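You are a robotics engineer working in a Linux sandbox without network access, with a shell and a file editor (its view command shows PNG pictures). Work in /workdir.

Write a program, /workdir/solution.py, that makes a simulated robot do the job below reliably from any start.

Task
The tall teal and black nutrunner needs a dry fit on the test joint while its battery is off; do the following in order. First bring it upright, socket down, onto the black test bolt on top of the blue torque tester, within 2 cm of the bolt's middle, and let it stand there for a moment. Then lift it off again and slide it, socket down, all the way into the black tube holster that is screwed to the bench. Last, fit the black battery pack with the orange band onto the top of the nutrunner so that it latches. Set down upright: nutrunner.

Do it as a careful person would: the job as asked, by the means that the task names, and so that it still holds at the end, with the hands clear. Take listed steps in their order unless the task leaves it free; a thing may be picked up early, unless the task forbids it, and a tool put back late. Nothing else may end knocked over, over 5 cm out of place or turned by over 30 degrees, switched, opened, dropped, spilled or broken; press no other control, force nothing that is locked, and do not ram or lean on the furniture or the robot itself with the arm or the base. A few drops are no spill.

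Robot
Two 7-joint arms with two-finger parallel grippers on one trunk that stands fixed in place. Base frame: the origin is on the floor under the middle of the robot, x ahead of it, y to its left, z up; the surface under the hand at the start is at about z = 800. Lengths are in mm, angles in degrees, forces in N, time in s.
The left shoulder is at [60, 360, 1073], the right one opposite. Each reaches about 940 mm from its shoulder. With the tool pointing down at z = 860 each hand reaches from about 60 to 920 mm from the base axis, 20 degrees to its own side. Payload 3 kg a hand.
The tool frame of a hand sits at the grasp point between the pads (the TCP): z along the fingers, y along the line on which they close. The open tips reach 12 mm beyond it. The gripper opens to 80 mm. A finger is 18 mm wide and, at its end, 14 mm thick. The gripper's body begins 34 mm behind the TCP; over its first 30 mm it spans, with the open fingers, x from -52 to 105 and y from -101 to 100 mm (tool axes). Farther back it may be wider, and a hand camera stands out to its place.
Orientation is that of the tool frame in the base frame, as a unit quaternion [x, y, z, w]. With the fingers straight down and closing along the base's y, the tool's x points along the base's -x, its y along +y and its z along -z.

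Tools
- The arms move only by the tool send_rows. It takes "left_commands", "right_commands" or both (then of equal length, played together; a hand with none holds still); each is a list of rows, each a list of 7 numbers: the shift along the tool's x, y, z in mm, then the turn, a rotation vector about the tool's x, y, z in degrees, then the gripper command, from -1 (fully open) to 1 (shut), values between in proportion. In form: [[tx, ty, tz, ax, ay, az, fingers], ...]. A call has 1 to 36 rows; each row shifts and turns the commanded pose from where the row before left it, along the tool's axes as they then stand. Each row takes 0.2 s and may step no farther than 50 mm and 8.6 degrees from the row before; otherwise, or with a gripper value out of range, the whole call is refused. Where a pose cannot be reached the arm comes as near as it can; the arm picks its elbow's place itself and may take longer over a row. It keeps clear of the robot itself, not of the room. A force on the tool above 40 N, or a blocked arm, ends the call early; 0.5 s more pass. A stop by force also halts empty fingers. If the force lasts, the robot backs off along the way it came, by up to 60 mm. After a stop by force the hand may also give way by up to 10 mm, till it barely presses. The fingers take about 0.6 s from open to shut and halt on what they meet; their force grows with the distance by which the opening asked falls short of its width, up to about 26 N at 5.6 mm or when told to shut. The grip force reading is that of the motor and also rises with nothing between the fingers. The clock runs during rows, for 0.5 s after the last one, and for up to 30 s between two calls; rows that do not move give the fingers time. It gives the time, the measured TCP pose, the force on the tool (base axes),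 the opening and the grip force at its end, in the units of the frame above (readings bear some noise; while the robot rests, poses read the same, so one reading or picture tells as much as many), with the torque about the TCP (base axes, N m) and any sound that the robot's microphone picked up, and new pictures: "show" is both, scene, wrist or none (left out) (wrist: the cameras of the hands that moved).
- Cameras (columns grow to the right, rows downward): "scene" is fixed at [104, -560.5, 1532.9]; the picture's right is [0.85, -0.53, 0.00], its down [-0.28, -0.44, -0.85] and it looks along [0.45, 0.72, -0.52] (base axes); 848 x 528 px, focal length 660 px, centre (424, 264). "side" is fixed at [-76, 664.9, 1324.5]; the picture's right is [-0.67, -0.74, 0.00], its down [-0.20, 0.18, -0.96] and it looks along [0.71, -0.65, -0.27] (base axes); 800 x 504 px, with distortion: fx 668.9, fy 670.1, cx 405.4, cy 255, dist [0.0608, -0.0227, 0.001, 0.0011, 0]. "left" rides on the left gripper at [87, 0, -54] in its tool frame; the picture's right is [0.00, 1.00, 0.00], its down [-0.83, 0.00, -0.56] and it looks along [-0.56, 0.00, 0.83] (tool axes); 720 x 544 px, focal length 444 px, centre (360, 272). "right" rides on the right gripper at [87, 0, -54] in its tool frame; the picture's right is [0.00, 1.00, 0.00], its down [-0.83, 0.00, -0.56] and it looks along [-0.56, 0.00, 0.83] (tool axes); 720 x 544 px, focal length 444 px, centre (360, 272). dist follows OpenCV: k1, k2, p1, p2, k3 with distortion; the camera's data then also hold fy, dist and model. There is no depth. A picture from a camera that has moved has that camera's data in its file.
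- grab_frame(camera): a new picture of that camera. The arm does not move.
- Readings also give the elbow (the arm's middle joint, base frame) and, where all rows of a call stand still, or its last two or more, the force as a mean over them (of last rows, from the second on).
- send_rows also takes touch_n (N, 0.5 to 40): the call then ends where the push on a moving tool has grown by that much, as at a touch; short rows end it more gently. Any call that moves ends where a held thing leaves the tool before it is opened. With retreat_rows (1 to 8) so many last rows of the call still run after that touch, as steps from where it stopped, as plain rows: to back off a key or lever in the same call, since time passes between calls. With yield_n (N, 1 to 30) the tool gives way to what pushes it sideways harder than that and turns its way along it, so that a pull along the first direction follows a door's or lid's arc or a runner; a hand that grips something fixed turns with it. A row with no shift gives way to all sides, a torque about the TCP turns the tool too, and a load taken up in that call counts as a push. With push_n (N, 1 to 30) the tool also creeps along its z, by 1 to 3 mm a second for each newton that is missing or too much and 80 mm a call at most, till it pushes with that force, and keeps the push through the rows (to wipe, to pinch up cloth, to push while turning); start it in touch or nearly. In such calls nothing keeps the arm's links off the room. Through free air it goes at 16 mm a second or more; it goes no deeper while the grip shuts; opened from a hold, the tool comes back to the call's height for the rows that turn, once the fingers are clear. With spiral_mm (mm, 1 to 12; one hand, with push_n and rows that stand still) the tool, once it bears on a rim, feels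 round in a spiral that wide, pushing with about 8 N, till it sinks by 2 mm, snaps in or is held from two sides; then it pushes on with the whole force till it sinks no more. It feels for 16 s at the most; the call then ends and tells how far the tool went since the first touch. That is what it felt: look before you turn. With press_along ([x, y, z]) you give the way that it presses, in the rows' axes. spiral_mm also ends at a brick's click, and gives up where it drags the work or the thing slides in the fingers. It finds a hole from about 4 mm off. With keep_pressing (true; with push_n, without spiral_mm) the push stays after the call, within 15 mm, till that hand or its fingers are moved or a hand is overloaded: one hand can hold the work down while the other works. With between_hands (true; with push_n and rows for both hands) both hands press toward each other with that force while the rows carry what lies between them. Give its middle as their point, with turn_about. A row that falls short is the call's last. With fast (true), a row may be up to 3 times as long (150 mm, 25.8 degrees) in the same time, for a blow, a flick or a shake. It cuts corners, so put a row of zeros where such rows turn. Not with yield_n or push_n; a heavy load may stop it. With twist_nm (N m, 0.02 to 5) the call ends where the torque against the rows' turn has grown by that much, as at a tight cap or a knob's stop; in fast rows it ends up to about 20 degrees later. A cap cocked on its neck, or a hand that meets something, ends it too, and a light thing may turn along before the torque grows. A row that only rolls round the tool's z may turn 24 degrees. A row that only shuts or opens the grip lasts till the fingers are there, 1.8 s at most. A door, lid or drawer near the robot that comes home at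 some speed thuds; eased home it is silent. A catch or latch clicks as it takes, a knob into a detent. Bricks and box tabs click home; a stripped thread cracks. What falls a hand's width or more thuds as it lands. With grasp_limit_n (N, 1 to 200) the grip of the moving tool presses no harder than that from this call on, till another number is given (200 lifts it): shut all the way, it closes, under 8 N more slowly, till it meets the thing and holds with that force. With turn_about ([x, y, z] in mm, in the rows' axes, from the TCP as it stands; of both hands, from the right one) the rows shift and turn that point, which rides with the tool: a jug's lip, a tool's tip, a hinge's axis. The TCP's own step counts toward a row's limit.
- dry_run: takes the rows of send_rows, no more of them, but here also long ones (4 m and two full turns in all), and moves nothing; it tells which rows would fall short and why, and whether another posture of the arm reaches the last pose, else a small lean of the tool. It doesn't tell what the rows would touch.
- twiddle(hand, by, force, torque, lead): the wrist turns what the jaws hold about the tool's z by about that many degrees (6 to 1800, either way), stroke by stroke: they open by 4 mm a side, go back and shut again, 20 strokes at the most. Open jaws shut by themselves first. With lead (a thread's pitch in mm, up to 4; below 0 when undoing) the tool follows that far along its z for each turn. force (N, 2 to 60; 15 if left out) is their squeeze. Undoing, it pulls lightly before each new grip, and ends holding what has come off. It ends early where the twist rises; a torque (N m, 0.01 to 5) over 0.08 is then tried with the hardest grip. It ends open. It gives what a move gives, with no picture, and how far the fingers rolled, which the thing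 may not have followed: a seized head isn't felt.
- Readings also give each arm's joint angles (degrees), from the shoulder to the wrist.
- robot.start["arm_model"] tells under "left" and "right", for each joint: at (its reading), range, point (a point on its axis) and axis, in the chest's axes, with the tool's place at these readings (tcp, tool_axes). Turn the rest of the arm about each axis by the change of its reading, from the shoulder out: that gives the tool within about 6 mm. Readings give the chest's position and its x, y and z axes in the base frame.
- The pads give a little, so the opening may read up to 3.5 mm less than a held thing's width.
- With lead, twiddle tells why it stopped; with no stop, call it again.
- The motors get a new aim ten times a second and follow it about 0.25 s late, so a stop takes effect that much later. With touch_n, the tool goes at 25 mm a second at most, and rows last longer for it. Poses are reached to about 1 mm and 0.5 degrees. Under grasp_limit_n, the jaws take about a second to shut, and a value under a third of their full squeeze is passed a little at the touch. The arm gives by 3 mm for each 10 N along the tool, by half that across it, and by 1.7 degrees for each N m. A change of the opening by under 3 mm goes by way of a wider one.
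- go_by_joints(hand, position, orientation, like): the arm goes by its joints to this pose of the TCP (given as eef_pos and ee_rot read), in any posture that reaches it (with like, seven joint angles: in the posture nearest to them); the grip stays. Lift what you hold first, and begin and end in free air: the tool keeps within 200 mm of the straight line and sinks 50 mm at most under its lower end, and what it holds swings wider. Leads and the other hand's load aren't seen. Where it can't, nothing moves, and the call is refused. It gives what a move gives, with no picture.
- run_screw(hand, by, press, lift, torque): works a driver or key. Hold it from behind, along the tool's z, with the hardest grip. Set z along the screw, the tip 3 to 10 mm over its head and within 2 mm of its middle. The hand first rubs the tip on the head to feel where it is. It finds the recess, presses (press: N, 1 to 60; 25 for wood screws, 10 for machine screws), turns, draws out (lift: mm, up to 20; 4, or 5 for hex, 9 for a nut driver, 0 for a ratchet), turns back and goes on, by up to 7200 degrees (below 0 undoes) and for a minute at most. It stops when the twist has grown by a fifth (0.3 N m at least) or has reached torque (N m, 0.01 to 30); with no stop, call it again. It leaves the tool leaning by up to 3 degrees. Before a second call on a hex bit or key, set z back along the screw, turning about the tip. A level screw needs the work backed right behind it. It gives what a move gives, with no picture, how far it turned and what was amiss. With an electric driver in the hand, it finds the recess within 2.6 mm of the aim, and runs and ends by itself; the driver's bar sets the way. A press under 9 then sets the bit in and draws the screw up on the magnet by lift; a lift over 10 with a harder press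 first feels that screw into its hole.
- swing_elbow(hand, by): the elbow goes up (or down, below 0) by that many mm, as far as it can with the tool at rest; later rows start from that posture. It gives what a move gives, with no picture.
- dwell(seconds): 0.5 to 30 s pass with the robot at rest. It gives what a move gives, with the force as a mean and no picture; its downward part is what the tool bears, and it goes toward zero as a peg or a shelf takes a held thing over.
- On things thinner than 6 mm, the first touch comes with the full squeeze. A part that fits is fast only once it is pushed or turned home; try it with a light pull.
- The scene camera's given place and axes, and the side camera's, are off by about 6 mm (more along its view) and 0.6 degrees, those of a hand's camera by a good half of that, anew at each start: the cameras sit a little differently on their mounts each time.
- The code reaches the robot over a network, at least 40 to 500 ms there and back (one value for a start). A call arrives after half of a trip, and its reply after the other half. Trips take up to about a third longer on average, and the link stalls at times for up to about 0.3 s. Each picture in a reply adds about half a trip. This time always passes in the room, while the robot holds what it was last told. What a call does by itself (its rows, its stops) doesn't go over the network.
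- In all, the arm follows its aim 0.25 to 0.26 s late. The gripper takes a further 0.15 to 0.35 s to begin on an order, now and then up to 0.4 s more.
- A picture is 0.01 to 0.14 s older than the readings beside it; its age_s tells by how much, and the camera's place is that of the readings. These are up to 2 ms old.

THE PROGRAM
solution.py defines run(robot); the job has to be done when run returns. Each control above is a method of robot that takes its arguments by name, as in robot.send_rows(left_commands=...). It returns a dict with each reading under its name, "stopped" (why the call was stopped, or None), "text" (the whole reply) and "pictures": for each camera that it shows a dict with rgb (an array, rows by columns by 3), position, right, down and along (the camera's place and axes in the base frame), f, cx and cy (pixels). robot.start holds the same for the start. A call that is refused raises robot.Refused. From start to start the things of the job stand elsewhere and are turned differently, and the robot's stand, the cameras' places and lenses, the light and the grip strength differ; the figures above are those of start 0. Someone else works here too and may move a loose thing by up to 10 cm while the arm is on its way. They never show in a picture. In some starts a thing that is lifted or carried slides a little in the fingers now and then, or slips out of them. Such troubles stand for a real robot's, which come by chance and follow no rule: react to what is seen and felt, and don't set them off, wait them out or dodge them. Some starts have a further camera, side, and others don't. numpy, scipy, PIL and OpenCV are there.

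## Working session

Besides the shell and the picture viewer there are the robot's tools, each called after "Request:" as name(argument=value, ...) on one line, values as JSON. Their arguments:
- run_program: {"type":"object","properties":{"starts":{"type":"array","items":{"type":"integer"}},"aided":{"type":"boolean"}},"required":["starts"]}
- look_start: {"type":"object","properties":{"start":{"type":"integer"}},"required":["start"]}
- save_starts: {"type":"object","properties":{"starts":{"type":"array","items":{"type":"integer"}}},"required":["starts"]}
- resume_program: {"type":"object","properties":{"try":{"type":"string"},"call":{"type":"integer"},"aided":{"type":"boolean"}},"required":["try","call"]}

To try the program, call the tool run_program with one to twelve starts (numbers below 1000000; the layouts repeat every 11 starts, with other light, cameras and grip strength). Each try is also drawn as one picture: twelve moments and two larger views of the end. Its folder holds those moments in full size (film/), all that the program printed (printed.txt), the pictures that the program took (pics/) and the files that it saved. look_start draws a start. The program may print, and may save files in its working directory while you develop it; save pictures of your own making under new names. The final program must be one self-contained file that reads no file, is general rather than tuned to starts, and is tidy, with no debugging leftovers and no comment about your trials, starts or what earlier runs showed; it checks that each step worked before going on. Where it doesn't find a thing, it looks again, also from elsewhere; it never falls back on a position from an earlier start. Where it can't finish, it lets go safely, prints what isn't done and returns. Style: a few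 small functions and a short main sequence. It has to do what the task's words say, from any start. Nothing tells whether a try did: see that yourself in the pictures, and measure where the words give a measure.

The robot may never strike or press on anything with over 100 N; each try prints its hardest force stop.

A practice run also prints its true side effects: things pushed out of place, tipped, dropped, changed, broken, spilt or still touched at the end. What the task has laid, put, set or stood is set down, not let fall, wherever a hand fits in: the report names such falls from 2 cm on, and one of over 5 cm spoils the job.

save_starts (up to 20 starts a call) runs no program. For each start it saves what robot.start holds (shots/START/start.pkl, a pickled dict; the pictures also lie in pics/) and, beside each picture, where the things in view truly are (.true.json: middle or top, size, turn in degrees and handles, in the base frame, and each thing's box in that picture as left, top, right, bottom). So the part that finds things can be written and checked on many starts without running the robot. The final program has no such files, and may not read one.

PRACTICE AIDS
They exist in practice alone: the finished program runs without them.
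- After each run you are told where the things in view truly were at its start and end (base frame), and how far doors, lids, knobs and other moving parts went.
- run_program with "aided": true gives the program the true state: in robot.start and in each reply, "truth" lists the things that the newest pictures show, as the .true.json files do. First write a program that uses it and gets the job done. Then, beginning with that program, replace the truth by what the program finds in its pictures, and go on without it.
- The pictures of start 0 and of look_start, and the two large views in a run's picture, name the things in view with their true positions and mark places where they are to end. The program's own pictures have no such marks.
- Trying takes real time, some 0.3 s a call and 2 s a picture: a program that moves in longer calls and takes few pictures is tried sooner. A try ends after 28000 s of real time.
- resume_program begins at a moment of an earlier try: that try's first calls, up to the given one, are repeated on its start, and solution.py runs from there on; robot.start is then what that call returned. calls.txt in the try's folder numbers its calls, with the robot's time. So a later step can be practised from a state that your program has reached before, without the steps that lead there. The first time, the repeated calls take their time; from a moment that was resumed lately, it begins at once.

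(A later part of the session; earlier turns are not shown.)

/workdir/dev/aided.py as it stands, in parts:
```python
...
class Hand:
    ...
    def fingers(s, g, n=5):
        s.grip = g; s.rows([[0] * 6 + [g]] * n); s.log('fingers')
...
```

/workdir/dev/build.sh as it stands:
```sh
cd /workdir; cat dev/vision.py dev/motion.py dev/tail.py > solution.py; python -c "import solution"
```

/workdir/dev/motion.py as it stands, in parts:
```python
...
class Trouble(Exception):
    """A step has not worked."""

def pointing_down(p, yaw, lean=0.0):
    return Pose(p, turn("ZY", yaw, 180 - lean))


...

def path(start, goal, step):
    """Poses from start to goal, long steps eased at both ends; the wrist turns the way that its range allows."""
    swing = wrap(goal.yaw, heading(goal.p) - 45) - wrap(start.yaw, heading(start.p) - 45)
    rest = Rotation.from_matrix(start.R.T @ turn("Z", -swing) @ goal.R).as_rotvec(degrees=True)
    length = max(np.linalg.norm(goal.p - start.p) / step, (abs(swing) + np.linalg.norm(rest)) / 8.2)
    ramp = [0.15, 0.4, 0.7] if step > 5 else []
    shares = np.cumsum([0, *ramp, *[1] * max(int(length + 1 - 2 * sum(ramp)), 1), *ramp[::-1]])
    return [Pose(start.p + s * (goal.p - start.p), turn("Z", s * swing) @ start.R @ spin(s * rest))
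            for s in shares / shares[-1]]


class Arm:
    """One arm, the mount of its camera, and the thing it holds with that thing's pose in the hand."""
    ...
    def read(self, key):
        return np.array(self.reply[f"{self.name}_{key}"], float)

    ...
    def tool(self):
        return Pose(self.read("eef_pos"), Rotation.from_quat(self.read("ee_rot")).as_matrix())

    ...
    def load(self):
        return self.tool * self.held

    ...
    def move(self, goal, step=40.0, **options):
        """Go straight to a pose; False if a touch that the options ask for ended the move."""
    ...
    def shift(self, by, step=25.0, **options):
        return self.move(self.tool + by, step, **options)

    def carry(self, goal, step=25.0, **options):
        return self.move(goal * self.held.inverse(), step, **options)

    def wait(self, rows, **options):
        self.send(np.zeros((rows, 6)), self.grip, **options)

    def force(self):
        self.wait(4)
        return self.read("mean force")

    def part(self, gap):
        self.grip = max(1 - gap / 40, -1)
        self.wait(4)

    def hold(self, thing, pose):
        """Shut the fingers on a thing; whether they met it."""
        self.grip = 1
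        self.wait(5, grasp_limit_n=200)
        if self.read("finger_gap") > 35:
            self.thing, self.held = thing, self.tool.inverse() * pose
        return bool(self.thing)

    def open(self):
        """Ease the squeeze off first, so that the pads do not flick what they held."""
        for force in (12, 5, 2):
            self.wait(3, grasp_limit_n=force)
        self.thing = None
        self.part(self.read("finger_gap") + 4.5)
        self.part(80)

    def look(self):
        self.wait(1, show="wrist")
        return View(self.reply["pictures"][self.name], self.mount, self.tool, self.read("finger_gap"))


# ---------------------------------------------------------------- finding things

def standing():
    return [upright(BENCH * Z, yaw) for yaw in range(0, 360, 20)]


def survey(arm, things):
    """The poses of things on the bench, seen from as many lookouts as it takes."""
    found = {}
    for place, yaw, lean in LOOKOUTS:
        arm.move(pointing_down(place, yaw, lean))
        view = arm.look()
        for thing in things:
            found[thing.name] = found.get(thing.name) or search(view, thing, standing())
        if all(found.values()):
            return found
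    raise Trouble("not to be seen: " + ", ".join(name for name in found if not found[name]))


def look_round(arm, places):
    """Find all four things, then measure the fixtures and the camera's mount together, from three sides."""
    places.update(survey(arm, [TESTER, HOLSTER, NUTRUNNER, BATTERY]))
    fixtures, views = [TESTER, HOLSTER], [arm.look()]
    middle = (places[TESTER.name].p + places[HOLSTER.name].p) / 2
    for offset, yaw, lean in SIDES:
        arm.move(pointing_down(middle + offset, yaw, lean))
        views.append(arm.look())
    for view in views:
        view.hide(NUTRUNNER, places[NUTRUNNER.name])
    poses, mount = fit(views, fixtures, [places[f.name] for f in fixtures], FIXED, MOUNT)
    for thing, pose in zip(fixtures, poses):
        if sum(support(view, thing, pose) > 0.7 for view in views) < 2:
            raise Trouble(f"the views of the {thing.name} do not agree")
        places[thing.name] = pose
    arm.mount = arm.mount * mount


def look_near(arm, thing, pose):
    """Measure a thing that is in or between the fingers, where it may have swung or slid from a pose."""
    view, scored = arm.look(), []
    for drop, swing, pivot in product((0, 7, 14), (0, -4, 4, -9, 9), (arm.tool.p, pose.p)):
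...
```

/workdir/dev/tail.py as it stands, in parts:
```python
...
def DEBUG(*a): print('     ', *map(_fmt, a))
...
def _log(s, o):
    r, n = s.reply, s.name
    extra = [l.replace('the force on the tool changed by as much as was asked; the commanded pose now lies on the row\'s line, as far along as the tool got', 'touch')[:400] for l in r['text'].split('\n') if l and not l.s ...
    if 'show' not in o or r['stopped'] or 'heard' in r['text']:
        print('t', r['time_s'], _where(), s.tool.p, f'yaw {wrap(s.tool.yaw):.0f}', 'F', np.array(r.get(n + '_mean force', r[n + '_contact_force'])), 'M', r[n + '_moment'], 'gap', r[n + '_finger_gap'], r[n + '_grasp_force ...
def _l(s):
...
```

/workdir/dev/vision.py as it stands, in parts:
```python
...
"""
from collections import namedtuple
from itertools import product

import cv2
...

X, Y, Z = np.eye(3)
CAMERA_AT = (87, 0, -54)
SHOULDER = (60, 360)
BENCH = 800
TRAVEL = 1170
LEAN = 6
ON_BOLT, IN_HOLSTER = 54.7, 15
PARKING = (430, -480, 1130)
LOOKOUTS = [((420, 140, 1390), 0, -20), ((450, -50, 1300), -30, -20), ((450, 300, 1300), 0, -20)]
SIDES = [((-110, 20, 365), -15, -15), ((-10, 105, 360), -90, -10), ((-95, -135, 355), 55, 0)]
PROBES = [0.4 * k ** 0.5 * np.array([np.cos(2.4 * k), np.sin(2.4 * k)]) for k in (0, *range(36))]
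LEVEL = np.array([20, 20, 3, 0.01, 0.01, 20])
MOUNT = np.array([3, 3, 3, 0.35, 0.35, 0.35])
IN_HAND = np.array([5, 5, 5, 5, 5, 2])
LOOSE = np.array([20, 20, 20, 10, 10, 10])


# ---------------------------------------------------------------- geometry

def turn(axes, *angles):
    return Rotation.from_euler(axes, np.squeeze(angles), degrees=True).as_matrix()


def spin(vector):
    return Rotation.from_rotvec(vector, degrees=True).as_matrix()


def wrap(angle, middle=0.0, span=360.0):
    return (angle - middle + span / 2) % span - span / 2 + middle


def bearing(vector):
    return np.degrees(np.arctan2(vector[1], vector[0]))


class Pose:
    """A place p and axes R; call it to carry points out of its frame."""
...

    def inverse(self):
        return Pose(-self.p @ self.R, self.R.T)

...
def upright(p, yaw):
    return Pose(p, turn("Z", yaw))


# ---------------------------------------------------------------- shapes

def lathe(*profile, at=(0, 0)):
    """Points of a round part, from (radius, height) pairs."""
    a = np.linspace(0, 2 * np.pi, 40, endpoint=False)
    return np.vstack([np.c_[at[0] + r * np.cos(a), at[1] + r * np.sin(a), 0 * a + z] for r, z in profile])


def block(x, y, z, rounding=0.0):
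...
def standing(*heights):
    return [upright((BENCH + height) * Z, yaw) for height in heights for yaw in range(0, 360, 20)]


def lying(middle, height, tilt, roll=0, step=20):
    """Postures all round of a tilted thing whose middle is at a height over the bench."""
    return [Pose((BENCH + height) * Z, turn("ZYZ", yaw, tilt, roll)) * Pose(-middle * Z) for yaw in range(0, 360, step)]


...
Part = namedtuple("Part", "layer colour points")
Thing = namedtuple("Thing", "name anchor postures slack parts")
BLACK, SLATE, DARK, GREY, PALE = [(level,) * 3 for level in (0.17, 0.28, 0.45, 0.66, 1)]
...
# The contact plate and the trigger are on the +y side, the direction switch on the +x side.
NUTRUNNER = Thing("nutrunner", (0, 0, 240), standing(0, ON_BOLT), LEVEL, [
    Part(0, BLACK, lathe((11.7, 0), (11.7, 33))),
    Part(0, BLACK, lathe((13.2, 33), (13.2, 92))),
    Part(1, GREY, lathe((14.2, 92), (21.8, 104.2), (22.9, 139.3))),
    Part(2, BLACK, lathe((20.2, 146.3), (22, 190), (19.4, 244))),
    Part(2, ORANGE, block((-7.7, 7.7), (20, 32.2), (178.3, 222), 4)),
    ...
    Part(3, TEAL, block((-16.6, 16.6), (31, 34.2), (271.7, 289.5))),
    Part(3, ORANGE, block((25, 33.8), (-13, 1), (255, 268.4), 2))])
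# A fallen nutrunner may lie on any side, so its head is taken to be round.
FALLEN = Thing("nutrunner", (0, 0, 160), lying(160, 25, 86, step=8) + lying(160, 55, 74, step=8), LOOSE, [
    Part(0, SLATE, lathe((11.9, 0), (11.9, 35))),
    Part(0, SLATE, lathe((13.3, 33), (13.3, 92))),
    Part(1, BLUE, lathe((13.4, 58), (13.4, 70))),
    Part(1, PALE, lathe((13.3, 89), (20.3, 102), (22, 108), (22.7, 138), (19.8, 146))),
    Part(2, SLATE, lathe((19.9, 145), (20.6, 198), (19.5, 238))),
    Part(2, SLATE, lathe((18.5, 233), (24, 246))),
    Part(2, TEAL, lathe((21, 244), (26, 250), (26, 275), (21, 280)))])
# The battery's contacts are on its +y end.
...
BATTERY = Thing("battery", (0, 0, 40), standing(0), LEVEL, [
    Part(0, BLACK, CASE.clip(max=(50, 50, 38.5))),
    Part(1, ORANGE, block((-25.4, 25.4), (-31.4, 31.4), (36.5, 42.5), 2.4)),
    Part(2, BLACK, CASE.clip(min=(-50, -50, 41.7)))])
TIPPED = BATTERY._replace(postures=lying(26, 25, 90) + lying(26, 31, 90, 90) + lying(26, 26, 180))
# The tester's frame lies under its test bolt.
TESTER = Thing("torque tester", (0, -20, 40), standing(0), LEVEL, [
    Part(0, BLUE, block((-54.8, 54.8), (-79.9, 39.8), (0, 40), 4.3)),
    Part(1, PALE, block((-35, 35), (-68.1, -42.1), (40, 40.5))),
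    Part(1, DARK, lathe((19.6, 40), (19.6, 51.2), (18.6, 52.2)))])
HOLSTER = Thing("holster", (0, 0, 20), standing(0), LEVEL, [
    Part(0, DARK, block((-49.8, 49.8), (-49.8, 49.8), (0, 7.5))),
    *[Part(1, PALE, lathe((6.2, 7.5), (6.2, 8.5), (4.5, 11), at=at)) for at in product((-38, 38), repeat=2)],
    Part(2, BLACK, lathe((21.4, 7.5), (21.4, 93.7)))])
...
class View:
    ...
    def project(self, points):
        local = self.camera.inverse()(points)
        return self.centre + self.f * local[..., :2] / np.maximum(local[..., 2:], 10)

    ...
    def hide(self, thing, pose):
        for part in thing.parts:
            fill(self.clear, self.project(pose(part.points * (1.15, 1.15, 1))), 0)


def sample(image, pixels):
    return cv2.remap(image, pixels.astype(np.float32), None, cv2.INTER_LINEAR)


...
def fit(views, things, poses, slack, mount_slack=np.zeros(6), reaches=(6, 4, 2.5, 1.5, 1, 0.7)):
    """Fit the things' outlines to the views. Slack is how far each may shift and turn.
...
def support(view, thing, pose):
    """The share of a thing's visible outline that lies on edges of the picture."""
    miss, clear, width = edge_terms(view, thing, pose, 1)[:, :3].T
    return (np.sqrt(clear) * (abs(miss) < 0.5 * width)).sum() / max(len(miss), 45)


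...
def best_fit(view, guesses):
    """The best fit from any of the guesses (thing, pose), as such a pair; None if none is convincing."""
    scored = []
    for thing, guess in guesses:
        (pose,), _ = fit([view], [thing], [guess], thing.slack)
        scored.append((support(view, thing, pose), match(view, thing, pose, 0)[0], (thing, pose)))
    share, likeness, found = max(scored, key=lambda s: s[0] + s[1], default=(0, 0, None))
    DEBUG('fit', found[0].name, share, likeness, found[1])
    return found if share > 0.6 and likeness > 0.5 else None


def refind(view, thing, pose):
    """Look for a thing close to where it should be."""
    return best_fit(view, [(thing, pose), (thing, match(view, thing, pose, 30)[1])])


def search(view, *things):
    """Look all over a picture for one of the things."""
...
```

```bash
cd /workdir; cp dev/motion.py dev/motion_old.py; python - <<'E'
p='dev/vision.py'; s=open(p).read()
a=s.index('X, Y, Z = '); b=s.index('# ---------------------------------------------------------------- geometry')
s=s[:a]+'''X, Y, Z = np.eye(3)
CAMERA_AT = (87, 0, -54)            # a hand's camera, in its tool frame
SHOULDER = (60, 360)                # of the left arm
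BENCH = 800
TRAVEL = 1170                       # a height of the hand that clears the standing nutrunner
ON_BOLT, IN_HOLSTER = 54.7, 15.5    # heights of the seated nutrunner's foot over the bench
FREE_SPOT = (-20, -185, 0)          # bare bench, in the tester's frame
PARKING = (430, -480, 1130)         # of the right hand
# Place, yaw and lean of the hand: to look over the bench, and to look at the fixtures from round their middle.
LOOKOUTS = [((420, 140, 1390), 0, -20), ((450, -80, 1300), -30, -20),
            ((640, 120, 1280), -180, -20), ((450, 330, 1300), 0, -20)]
SIDES = [((-110, 20, 365), -15, -15), ((-10, 105, 360), -90, -10), ((-95, -135, 355), 55, 0)]
# Offsets, ever farther out, at which to try a fit.
PROBES = [0.5 * k ** 0.5 * np.array([np.cos(2.4 * k), np.sin(2.4 * k)]) for k in (0, *range(20))]
# Slacks: how far a fitted pose may be expected to shift along and turn about each axis.
LEVEL = np.array([20, 20, 3, 0.01, 0.01, 20])
LOOSE = np.array([20, 20, 20, 10, 10, 10])
IN_HAND = np.array([5, 5, 5, 5, 5, 2])
MOUNT = np.array([3, 3, 3, 0.35, 0.35, 0.35])


'''+s[b:]
s=s.replace('''    return Pose(p, turn("Z", yaw))
''','''    return Pose(p, turn("Z", yaw))


def pointing_down(p, yaw, lean=0.0):
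    """A pose of the hand; its fingers lean toward the yaw, and its camera is on the other side."""
    return Pose(p, turn("ZY", yaw, 180 - lean))


def heading(p):
    return bearing(np.asarray(p)[:2] - SHOULDER)
''')
s=s.replace('''    def inverse(self):''','''    def at_height(self, z):
        return self + (z - self.p[2]) * Z

    def inverse(self):''')
s=s.replace('''Thing = namedtuple("Thing", "name anchor postures slack parts")''','''Thing = namedtuple("Thing", "name anchor postures slack parts grasps", defaults=[()])''')
s=s.replace("standing(0, ON_BOLT), LEVEL","standing(0, IN_HOLSTER, ON_BOLT), LEVEL")
s=s.replace('''(255, 268.4), 2))])''','''(255, 268.4), 2))],
    [pointing_down((0, 1, 260), yaw, 6) for yaw in (0, 180)])''')
s=s.replace('''(26, 275), (21, 280)))])''','''(26, 275), (21, 280)))],
    [pointing_down((-2, 0, 166), yaw, -90) for yaw in (180, 158, 202)])''')
s=s.replace('''41.7)))])''','''41.7)))],
    [pointing_down(28 * Z, yaw, lean) for yaw, lean in [(90, 0), (270, 0), *product(range(0, 360, 90), [15])]])''')
s=s.replace('''lying(26, 26, 180))''','''lying(26, 26, 180),
                          grasps=[pointing_down(28 * Z, *way) for way in ((180, -70), (90, -70), (90, -160))])''')
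s=s.replace("share > 0.6 and likeness > 0.5","share > 0.6 and likeness > 0.42")
open(p,'w').write(s)

p='dev/motion.py'; s=open(p).read()
a=s.index('def pointing_down'); b=s.index('def path'); s=s[:a]+s[b:]
a=s.index('# ---------------------------------------------------------------- finding things')
s=s[:a]+'''# ---------------------------------------------------------------- finding things

def lookouts(arm):
    """Views over the bench, from one place after another."""
    for lookout in LOOKOUTS:
        arm.move(pointing_down(*lookout))
        yield arm.look()


def find(arm, *things):
    """Look over the bench for one of the things; returns it and its pose."""
    for view in lookouts(arm):
        if found := search(view, *things):
            return found
    raise Trouble(f"the {things[0].name} is not to be seen")


def look_round(arm, guard, places):
    """find the torque tester and the holster"""
    fixtures, views = [TESTER, HOLSTER], []
    for view in lookouts(arm):
        views.append(view)
        for thing in (NUTRUNNER, *fixtures):
            if thing.name not in places and (found := search(view, thing)):
                places[thing.name] = found[1]
        if all(thing.name in places for thing in fixtures):
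            break
    else:
        raise Trouble("the tester or the holster is not to be seen")
    poses = [places.pop(thing.name) for thing in fixtures]
    for offset, yaw, lean in SIDES:
        arm.move(pointing_down((poses[0].p + poses[1].p) / 2 + offset, yaw, lean))
        views.append(arm.look())
    for view in views if NUTRUNNER.name in places else []:
        view.hide(NUTRUNNER, places[NUTRUNNER.name])
    poses, mount = fit(views, fixtures, poses, LEVEL, MOUNT)
    for thing, pose in zip(fixtures, poses):
        DEBUG('cal', thing.name, pose, np.array([100 * support(view, thing, pose) for view in views]).round())
        if sum(support(view, thing, pose) > 0.7 for view in views) < 2:
            raise Trouble(f"the views of the {thing.name} do not agree")
        places[thing.name] = pose
    arm.mount = arm.mount * mount


def look_near(view, hand, thing, pose):
    """Measure a thing at a hand's fingers, where it may have swung or slid from a pose."""
    scored = []
    for swing, drop, pivot in product((0, -4, 4, -9, 9, -15, 15), (0, 7, 14, 21), (hand.p, pose.p)):
        guess = Pose(pivot, spin(swing * hand.R[:, 1])) * (pose + -pivot) + -drop * Z
        (seen,), _ = fit([view], [thing], [guess], IN_HAND)
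        scored.append((support(view, thing, seen), seen))
        if scored[-1][0] > 0.78:
            break
    share, seen = max(scored, key=lambda s: s[0])
    DEBUG('near', share, len(scored), seen, (hand.inverse() * seen).p)
    if share < 0.5:
        raise Trouble(f"the {thing.name} is not to be seen at the fingers")
    return seen


def look_at_load(arm, eye=None):
    """Measure how the held thing sits in the fingers; returns how far its foot has shifted there."""
    before, seen = arm.held, look_near((eye or arm).look(), arm.tool, arm.thing, arm.load)
    arm.held = arm.tool.inverse() * seen
    return np.linalg.norm(arm.held.p - before.p)


def see_at(arm, thing, home):
    """Measure a thing that has been let go at home."""
    pose = look_near(arm.look(), arm.tool, thing, home)
    if np.linalg.norm(pose.p - home.p) > 8:
        raise Trouble(f"the {thing.name} is not where it was put")
    return pose


# ---------------------------------------------------------------- handling

def rise(arm):
    arm.move(arm.tool.at_height(max(arm.tool.p[2], TRAVEL)), 25)


def grasps(thing, pose, post):
    """The grasps from above on a thing: those that keep the hand clear of the post's points first, upright ones next."""
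    def cost(grasp):
        hand = pose * grasp
        room = np.linalg.norm((abs(hand.inverse()(post) - (26, 0, -170)) - (79, 101, 136)).clip(0), axis=1).min()
        return -min(room, 40) - hand.tilt / 10 + abs(wrap(hand.yaw - heading(hand.p) + 20)) / 180

    return sorted((grasp for grasp in thing.grasps if (pose * grasp).tilt > 130), key=cost)


def reach_for(arm, thing, pose, grasp):
    """Come down round a thing in stages, aiming anew at each, and shut the fingers; whether they hold it."""
    arm.move((pose * grasp).at_height(TRAVEL))
    for height in (55, 0) if thing is NUTRUNNER else (160, 80, 0):
        found = refind(arm.look(), thing, pose)
        if not found:
            raise Trouble(f"the {thing.name} is not where it was seen")
        pose = found[1]
        for goal in (pose * grasp).at_height(arm.tool.p[2]), pose * grasp + height * Z:
            if not arm.move(goal, 6, touch_n=3):
                return False
    return arm.hold(thing, pose)


def pick_up(arm, places, thing, pose):
    """Lift a thing a little, by the first grasp that the hand has room for."""
    post = places[HOLSTER.name](np.linspace(0 * Z, (295 if NUTRUNNER.name in places else 75) * Z))
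    for grasp in grasps(thing, pose, post):
        if reach_for(arm, thing, pose, grasp):
            return arm.shift(25 * Z, 8)
        arm.part(80)
        rise(arm)
    raise Trouble(f"the {thing.name} could not be grasped")


def let_go(arm):
    """Give the held thing's weight to what is under it, and open gently."""
    for _ in range(6):
        if arm.force()[2] > -2:
            break
        arm.shift(-0.8 * Z, 1)
    arm.open()


def put_down(arm, guard, places):
    """Stand the held thing upright on the bare bench."""
    if arm.thing is TIPPED:  # The hand cannot lie level this low; the battery rocks the last few degrees by itself.
        arm.held = pointing_down(34 * Z, 0, -55).inverse()
    spot = places[TESTER.name](FREE_SPOT)
    above = upright(spot + 30 * Z, heading(spot) + 110 - arm.held.inverse().yaw)
    rise(arm)
    arm.move((above * arm.held.inverse()).at_height(TRAVEL), 25)
    arm.carry(above)
    if arm.thing is FALLEN:  # The hand's own camera sees too little of it.
        guard.move(pointing_down(spot + (-140, -140, 340), 45, 20))
        try:
            bring(arm, above, guard)
        finally:
            guard.move(pointing_down(PARKING, 0))
    arm.shift(-50 * Z, 1.5, touch_n=3)
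    let_go(arm)
    arm.shift(-70 * arm.tool.R[:, 2], 8)
    rise(arm)


def take(arm, guard, places, thing, fallen):
    """Lift a thing a little; if it has fallen over, stand it up first."""
    for _ in range(4):
        form, pose = (thing, places.pop(thing.name)) if thing.name in places else find(arm, thing, fallen)
        pick_up(arm, places, form, pose)
        if form is thing:
            return
        put_down(arm, guard, places)
    raise Trouble(f"the {thing.name} will not stand up")


def bring(arm, goal, eye=None):
    """Carry the held thing to a pose, making up for any shift in the fingers."""
    arm.carry(goal)
    for _ in range(3):
        shifted = look_at_load(arm, eye)
        arm.carry(goal)
        if shifted < 1.5:
            return


def lower_into(arm, home, clearance):
    """Lower the nutrunner to home; where it catches on an edge, lift it and try just beside."""
    for offset in PROBES:
        bring(arm, home + (*offset, clearance))
        arm.shift(-(clearance + 6) * Z, 1.5, touch_n=4)
        DEBUG('probe', arm.load.p - home.p)
        if arm.load.p[2] < home.p[2] + 3:
            return
    raise Trouble("the nutrunner's socket does not go in")


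# ---------------------------------------------------------------- the job

def stands_free(arm, guard, home):
    """Let the nutrunner go between the other hand's loose fingers; take hold again if it leans on them."""
    guard.part(55)
    let_go(arm)
    pose = see_at(arm, NUTRUNNER, home)
    if pose.tilt > 0.7:
        arm.shift(arm.tool.R[:, 0] * (arm.tool.inverse() * pose)(260 * Z)[0], 3)
        arm.hold(NUTRUNNER, pose)
    guard.part(80)
    return not arm.thing


def stand_on_bolt(arm, guard, home):
    """Seat the nutrunner on the bolt till it stands by itself, with the other hand round it in case it topples."""
    lower_into(arm, home, 12)
    collar = pointing_down(home.p + 122 * Z, 50, 90)
    way = [pointing_down(PARKING, 0), collar * Pose(-150 * Z) + 30 * Z, collar * Pose(-45 * Z), collar * Pose(-2 * Z)]
    for pose in way[1:]:
        guard.move(pose, 25)
    try:
        for _ in range(6):
            if stands_free(arm, guard, home):
                return
            look_at_load(arm)
            arm.carry(Pose(arm.load.p, home.R), 3)
            arm.shift(20 * Z, 8)
            lower_into(arm, home, 12)
        raise Trouble("the nutrunner will not stand on the bolt")
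    finally:
        for pose in way[-2::-1]:
            guard.move(pose, 25)


def dry_fit(arm, guard, places):
    """stand the nutrunner on the test bolt"""
    take(arm, guard, places, NUTRUNNER, FALLEN)
    rise(arm)
    look_at_load(arm)
    foot = places[TESTER.name](ON_BOLT * Z)
    home = upright(foot, heading(foot) + arm.load.yaw - arm.tool.yaw)
    bring(arm, home + 35 * Z)
    stand_on_bolt(arm, guard, home)
    rise(arm)
    arm.robot.dwell(seconds=3)
    places[NUTRUNNER.name] = see_at(arm, NUTRUNNER, home)


def slide_home(arm, home):
    """Feel the nutrunner's wider shaft into the tube and push it down to the bottom."""
    for _ in range(6):
        arm.wait(10, push_n=4, spiral_mm=4, press_along=(-Z @ arm.tool.R).tolist())
        look_at_load(arm)
        DEBUG('probe', arm.load.p - home.p)
        if arm.load.p[2] < home.p[2] + 4:
            return
        arm.carry(home.at_height(arm.load.p[2] + 3), 3)
    raise Trouble("the nutrunner does not go all the way into the holster")


def holster(arm, guard, places):
    """slide the nutrunner into the holster"""
    take(arm, guard, places, NUTRUNNER, FALLEN)
    rise(arm)
    look_at_load(arm)
    foot = places[HOLSTER.name](IN_HOLSTER * Z)
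    home = upright(foot, heading(foot) - 90)
    bring(arm, home * Pose((0, -50, 92)))
    lower_into(arm, home + 44 * Z, 44)
    slide_home(arm, home)
    let_go(arm)
    rise(arm)
    places[NUTRUNNER.name] = see_at(arm, NUTRUNNER, home)


def contacts_reversed(view, pose):
    """Whether the battery's gold contacts are on its -y end, going by the end that faces the camera."""
    end = 31 * np.sign(pose.inverse()(view.camera.p)[1])
    r, g, b = sample(view.soft, view.project(pose(list(product(range(-16, 17), [end], range(2, 8)))))[None])[0].T
    DEBUG('gold', np.percentile((r - b) / (g + 0.15), 80), end)
    return (np.percentile((r - b) / (g + 0.15), 80) > 0.12) == (end < 0)


def latch(arm, seat):
    """Set the battery on the head and slide it against the contact plate till it snaps in or holds against a pull."""
    arm.snapped = False
    for side in (0, 0, 1.5, -1.5):
        bring(arm, seat * Pose((side, -16, 22)))
        for push in (-30 * Z, 30 * seat.R[:, 1], -6 * Z):
            arm.shift(push, 1.5, touch_n=2 if push[2] == -30 else 5)
            if arm.snapped:
                return
        arm.shift(10 * Z, 3)
        if arm.force()[2] < -8:
            return arm.shift(-15 * Z, 1.5, touch_n=4)
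    raise Trouble("the battery does not latch")


def fit_battery(arm, guard, places):
    """latch the battery onto the nutrunner"""
    take(arm, guard, places, BATTERY, TIPPED)
    look_at_load(arm)
    if contacts_reversed(arm.look(), arm.load):
        arm.held = arm.held * upright(0 * Z, 180)
    seat = places[NUTRUNNER.name] * Pose(280 * Z)
    before = seat * Pose((0, -165, 30))
    height = BENCH + 70 if seat.inverse()(arm.load.p)[1] < -150 else before.p[2]
    for pose in (arm.load.at_height(height), before.at_height(height), before):
        arm.carry(pose)
    look_at_load(arm)
    latch(arm, seat)
    let_go(arm)
    rise(arm)
    see_at(arm, BATTERY, seat)
    arm.shift((-150, 0, 60))


def clear_hand(arm, guard, places):
    """Set down whatever is held, open the fingers and lift the hand clear."""
    if arm.thing:
        with suppress(Trouble):
            put_down(arm, guard, places)
    with suppress(Trouble):
        if arm.thing:
            arm.shift((BENCH - arm.load.p[2] - 10) * Z, 3, touch_n=3)
            let_go(arm)
    with suppress(Trouble):
        arm.part(80)
        rise(arm)


def achieve(step, arm, guard, places):
    """Do a step, beginning it anew after any trouble; whether it is done."""
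    for _ in range(6):
        try:
            step(arm, guard, places)
            return True
        except Trouble as trouble:
            print(f"Trouble: {trouble}.")
        clear_hand(arm, guard, places)
    return False


def run(robot):
    arm, guard, places = Arm(robot, "left"), Arm(robot, "right"), {}
    guard.move(pointing_down(PARKING, 0))
    steps = [look_round, dry_fit, holster, fit_battery]
    while steps and achieve(steps[0], arm, guard, places):
        steps.pop(0)
    for step in steps:
        print(f"Not done: {step.__doc__}.")
'''
open(p,'w').write(s)
p='dev/vision.py'; s=open(p).read()
s=s.replace("from collections import namedtuple\n","from collections import namedtuple\nfrom contextlib import suppress\n")
open(p,'w').write(s)
p='dev/tail.py'; s=open(p).read()
s=s.replace("f'yaw {wrap(s.tool.yaw):.0f}', 'F'","f'yaw {wrap(s.tool.yaw):.0f} el {r[n + \"_elbow\"][2]:.0f}', 'F'")
open(p,'w').write(s)
E
sh dev/build.sh; python --version; head -1 runs/027_start0/printed.txt
```

```text
Python 3.13.15
['stopped', 'text', 'time_s', 'left_eef_pos', 'left_ee_rot', 'left_contact_force', 'left_moment', 'left_finger_gap', 'left_grasp_force', 'left_joint angles', 'left_elbow', 'right_eef_pos', 'right_ee_rot', 'right_contact_force', 'right_moment', 'right_finger_gap', 'right_grasp_force', 'right_joint angles', 'right_elbow', 'chest position', 'chest axes', 'truth', 'pictures', 'arm_model']
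```

Request:
run_program(starts=[1,3,6,10], aided=true)

```text
start 1: the program ran to its end; ended at 338 s after 89 calls; force stops 0; side effects: none; picture: runs/031_start1/film.png
truly, at the start (base frame, mm): cordless nutrunner middle [606.0, 155.0, 940.0], turned -34.0 degrees; torque tester middle [680.0, 125.0, 826.0], turned -90.0 degrees; tool holster top [720.0, 270.0, 812.0], turned -90.0 degrees; direction switch middle [627.0, 134.0, 1062.0], slid to 0.0 (shut 0.0, open 12.0); nutrunner trigger middle [621.0, 177.0, 1000.0], slid to -0.0 (shut 0.0, open 6.0)
truly, at the end (base frame, mm): cordless nutrunner middle [737.0, 54.0, 857.0], turned -89.0 degrees; torque tester middle [680.0, 125.0, 826.0], turned -90.0 degrees; tool holster top [720.0, 270.0, 812.0], turned -90.0 degrees; left nest clamp middle [705.0, -270.0, 882.0], turned to 0.0 degrees (shut 0.0, open 100.0); seat pan middle [729.0, -510.0, 843.0], turned -90.0 degrees
truly, parts that move: direction switch slides from 0 (shut) to 12 (open) mm: 0 at the start, 0 to 0 on the way, -0 at the end; nutrunner trigger slides from 0 (shut) to 6 (open) mm: -0 at the start, -0 to -0 on the way, -0 at the end; left nest clamp turns from 0 (shut) to 100 (open) degrees: 0 at the start, 0 to 0 on the way, 0 at the end; test bolt turns from 0 (shut) to 790 (open) degrees: 0 at the start, 0 to 0 on the way, -0 at the end; pallet switch turns from 0 (shut) to 90 (open) degrees: 0 at the start, 0 to 0 on the way, 0 at the end; emergency stop button slides from 0 (shut) to 8 (open) mm: 0 at the start, 0 to 0 on the way, 0 at the end; scanner trigger slides from 0 (shut) to 4 (open) mm: -0 at the start, -0 to -0 on the way, -0 at the end; slide switch turns from 0 (shut) to 90 (open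) degrees: 0 at the start, 0 to 0 on the way, 0 at the end
                                                                                                                                                                                                                                                                                                                                                                                                                                                                                                                                                                                                                                                                                                                                                                                                                                                                                                                                                                                                                                                                                                                                                                                                                                                                                                                                                                                                                                                                                                                                                                                                                                                                                                                                                                                                                                                                                                                                                                                                                                                                                                                                                                                                                                                                                                                                                                                                                                     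                                                                                                                                                      RETURNED

start 3: the program ran to its end; ended at 330 s after 77 calls; force stops 0; side effects: none; picture: runs/031_start3/film.png
truly, at the start (base frame, mm): cordless nutrunner middle [489.0, 30.0, 940.0], turned 113.0 degrees; torque tester middle [730.0, 75.0, 826.0], turned -90.0 degrees; tool holster top [770.0, 220.0, 812.0], turned -90.0 degrees; direction switch middle [483.0, 59.0, 1062.0], slid to 0.0 (shut 0.0, open 12.0); nutrunner trigger middle [464.0, 19.0, 1000.0], slid to -0.0 (shut 0.0, open 6.0); pallet switch middle [725.0, 405.0, 882.0], turned to 0.0 degrees (shut 0.0, open 90.0); slide switch middle [725.0, 495.0, 882.0], turned to 0.0 degrees (shut 0.0, open 90.0); emergency stop button middle [820.0, 390.0, 898.0], slid to 0.0 (shut 0.0, open 8.0)
truly, at the end (base frame, mm): cordless nutrunner middle [391.0, 15.0, 823.0], turned 95.0 degrees; torque tester middle [730.0, 75.0, 826.0], turned -90.0 degrees; tool holster top [770.0, 220.0, 812.0], turned -90.0 degrees; left nest clamp middle [755.0, -319.0, 882.0], turned to 0.0 degrees (shut 0.0, open 100.0)
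truly, parts that move: direction switch slides from 0 (shut) to 12 (open) mm: 0 at the start, 0 to 10 on the way, 3.2 at the end; nutrunner trigger slides from 0 (shut) to 6 (open) mm: -0 at the start, -0 to -0 on the way, -0 at the end; pallet switch turns from 0 (shut) to 90 (open) degrees: 0 at the start, 0 to 0 on the way, 0 at the end; slide switch turns from 0 (shut) to 90 (open) degrees: 0 at the start, 0 to 0 on the way, 0 at the end; emergency stop button slides from 0 (shut) to 8 (open) mm: 0 at the start, 0 to 0 on the way, 0 at the end; left nest clamp turns from 0 (shut) to 100 (open) degrees: 0 at the start, 0 to 0 on the way, 0 at the end; test bolt turns from 0 (shut) to 790 (open) degrees: 0 at the start, 0 to 0 on the way, 0 at the end; scanner trigger slides from 0 (shut) to 4 (open) mm: -0 at the start, -0 to -0 on the way, -0 at the end
                                                                                                                                                                                                                                                                                                                                                                                                                                                                                                                                                                                                                                                                                                                                                                                                                                                                                                                                                                                                                                                                                                                                                                                                                                                                                                                                                                                                                                                                                                                                                                                         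                                                                                                                                                                                                                                                                                                                                                                                                                                                                                                                                                                                                                                                                                                                                                                                                                                                                                                                                                                                                  RETURNED

start 6: the program ran to its end; ended at 354 s after 91 calls; force stops 0; side effects: none; picture: runs/031_start6/film.png
truly, at the start (base frame, mm): cordless nutrunner middle [490.0, -26.0, 940.0], turned 139.0 degrees; torque tester middle [680.0, 25.0, 826.0], turned -90.0 degrees; tool holster top [720.0, 170.0, 812.0], turned -90.0 degrees; direction switch middle [471.0, -2.0, 1062.0], slid to 0.0 (shut 0.0, open 12.0); nutrunner trigger middle [472.0, -47.0, 1000.0], slid to -0.0 (shut 0.0, open 6.0); pallet switch middle [675.0, 355.0, 882.0], turned to 0.0 degrees (shut 0.0, open 90.0); test bolt middle [700.0, 25.0, 856.0], turned to 0.0 degrees (shut 0.0, open 790.0)
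truly, at the end (base frame, mm): cordless nutrunner middle [783.0, 50.0, 853.0], turned -13.0 degrees; torque tester middle [680.0, 25.0, 826.0], turned -90.0 degrees; tool holster top [720.0, 170.0, 812.0], turned -90.0 degrees; left nest clamp middle [705.0, -370.0, 882.0], turned to 0.0 degrees (shut 0.0, open 100.0); test bolt middle [700.0, 25.0, 856.0], turned to -0.0 degrees (shut 0.0, open 790.0); battery pack middle [480.0, -200.0, 826.0], turned -90.0 degrees; alignment pin middle [645.0, -300.0, 827.0], turned -70.0 degrees; alignment pin middle [645.0, -265.0, 827.0], turned -90.0 degrees; seat pan middle [729.0, -610.0, 843.0], turned -90.0 degrees; emergency stop button middle [770.0, 340.0, 898.0], slid to 0.0 (shut 0.0, open 8.0)
truly, parts that move: direction switch slides from 0 (shut) to 12 (open) mm: 0 at the start, 0 to 11.9 on the way, 11.9 at the end; nutrunner trigger slides from 0 (shut) to 6 (open) mm: -0 at the start, -0 to -0 on the way, -0 at the end; pallet switch turns from 0 (shut) to 90 (open) degrees: 0 at the start, 0 to 0 on the way, 0 at the end; test bolt turns from 0 (shut) to 790 (open) degrees: 0 at the start, 0 to 0.1 on the way, -0 at the end; left nest clamp turns from 0 (shut) to 100 (open) degrees: 0 at the start, 0 to 0 on the way, 0 at the end; emergency stop button slides from 0 (shut) to 8 (open) mm: 0 at the start, 0 to 0 on the way, 0 at the end; scanner trigger slides from 0 (shut) to 4 (open) mm: -0 at the start, -0 to -0 on the way, -0 at the end; slide switch turns from 0 (shut) to 90 (open) degrees: 0 at the start, 0 to 0 on the way, 0 at the end
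                                                                                                                                                                                                                                                                                                                                                                                                                                                                                                                                                                                                                                                                                                                                                                                                                                                                                                                                                                                                                                                                                                                                                                                                                                                                                                                                                                                                                                                                                                                                                                                                                                                                                                                                                                                                                                                                                                                                                                                                                                                                                                                                                                                                                                                                                                                                                                                                                                                                                                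                                                                                           RETURNED

start 10: the program ran to its end; ended at 92 s after 31 calls; force stops 0; side effects: none; picture: runs/031_start10/film.png
truly, at the start (base frame, mm): cordless nutrunner middle [586.0, 94.0, 940.0], turned -107.0 degrees; torque tester middle [680.0, 75.0, 826.0], turned -90.0 degrees; tool holster top [720.0, 220.0, 812.0], turned -90.0 degrees; direction switch middle [572.0, 67.0, 1062.0], slid to 0.0 (shut 0.0, open 12.0); nutrunner trigger middle [612.0, 86.0, 1000.0], slid to -0.0 (shut 0.0, open 6.0); flange bolt middle [645.0, -135.0, 826.0], turned -44.0 degrees; battery pack middle [480.0, -150.0, 826.0], turned -90.0 degrees; flange bolt middle [645.0, -90.0, 826.0], turned -67.0 degrees; left nest clamp middle [705.0, -320.0, 882.0], turned to 0.0 degrees (shut 0.0, open 100.0)
truly, at the end (base frame, mm): cordless nutrunner middle [586.0, 94.0, 940.0], turned -107.0 degrees; torque tester middle [680.0, 75.0, 826.0], turned -90.0 degrees; tool holster top [720.0, 220.0, 812.0], turned -90.0 degrees; direction switch middle [572.0, 67.0, 1062.0], slid to 0.0 (shut 0.0, open 12.0); nutrunner trigger middle [612.0, 86.0, 1000.0], slid to -0.0 (shut 0.0, open 6.0); left nest clamp middle [705.0, -320.0, 882.0], turned to 0.0 degrees (shut 0.0, open 100.0); seat pan middle [729.0, -560.0, 843.0], turned -90.0 degrees; alignment pin middle [645.0, -250.0, 827.0], turned -70.0 degrees
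truly, parts that move: direction switch slides from 0 (shut) to 12 (open) mm: 0 at the start, 0 to 0 on the way, 0 at the end; nutrunner trigger slides from 0 (shut) to 6 (open) mm: -0 at the start, -0 to -0 on the way, -0 at the end; left nest clamp turns from 0 (shut) to 100 (open) degrees: 0 at the start, 0 to 0 on the way, 0 at the end
                                                                                                                                                                                                                                                                                                                                                                                                                                                                                                                                                                                                                                                                                                                                                                                                                                                                                                                                                                                                                                                                                                                                                                                                                                                                                                                                                                                                                                                                                                                                                                                                                                                                                                                                                                                                                                                                                                                                                                                                                                                                                                                                         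                                                                                                                                                                                                                                                                                                                                                                                                                                                  RETURNED
```

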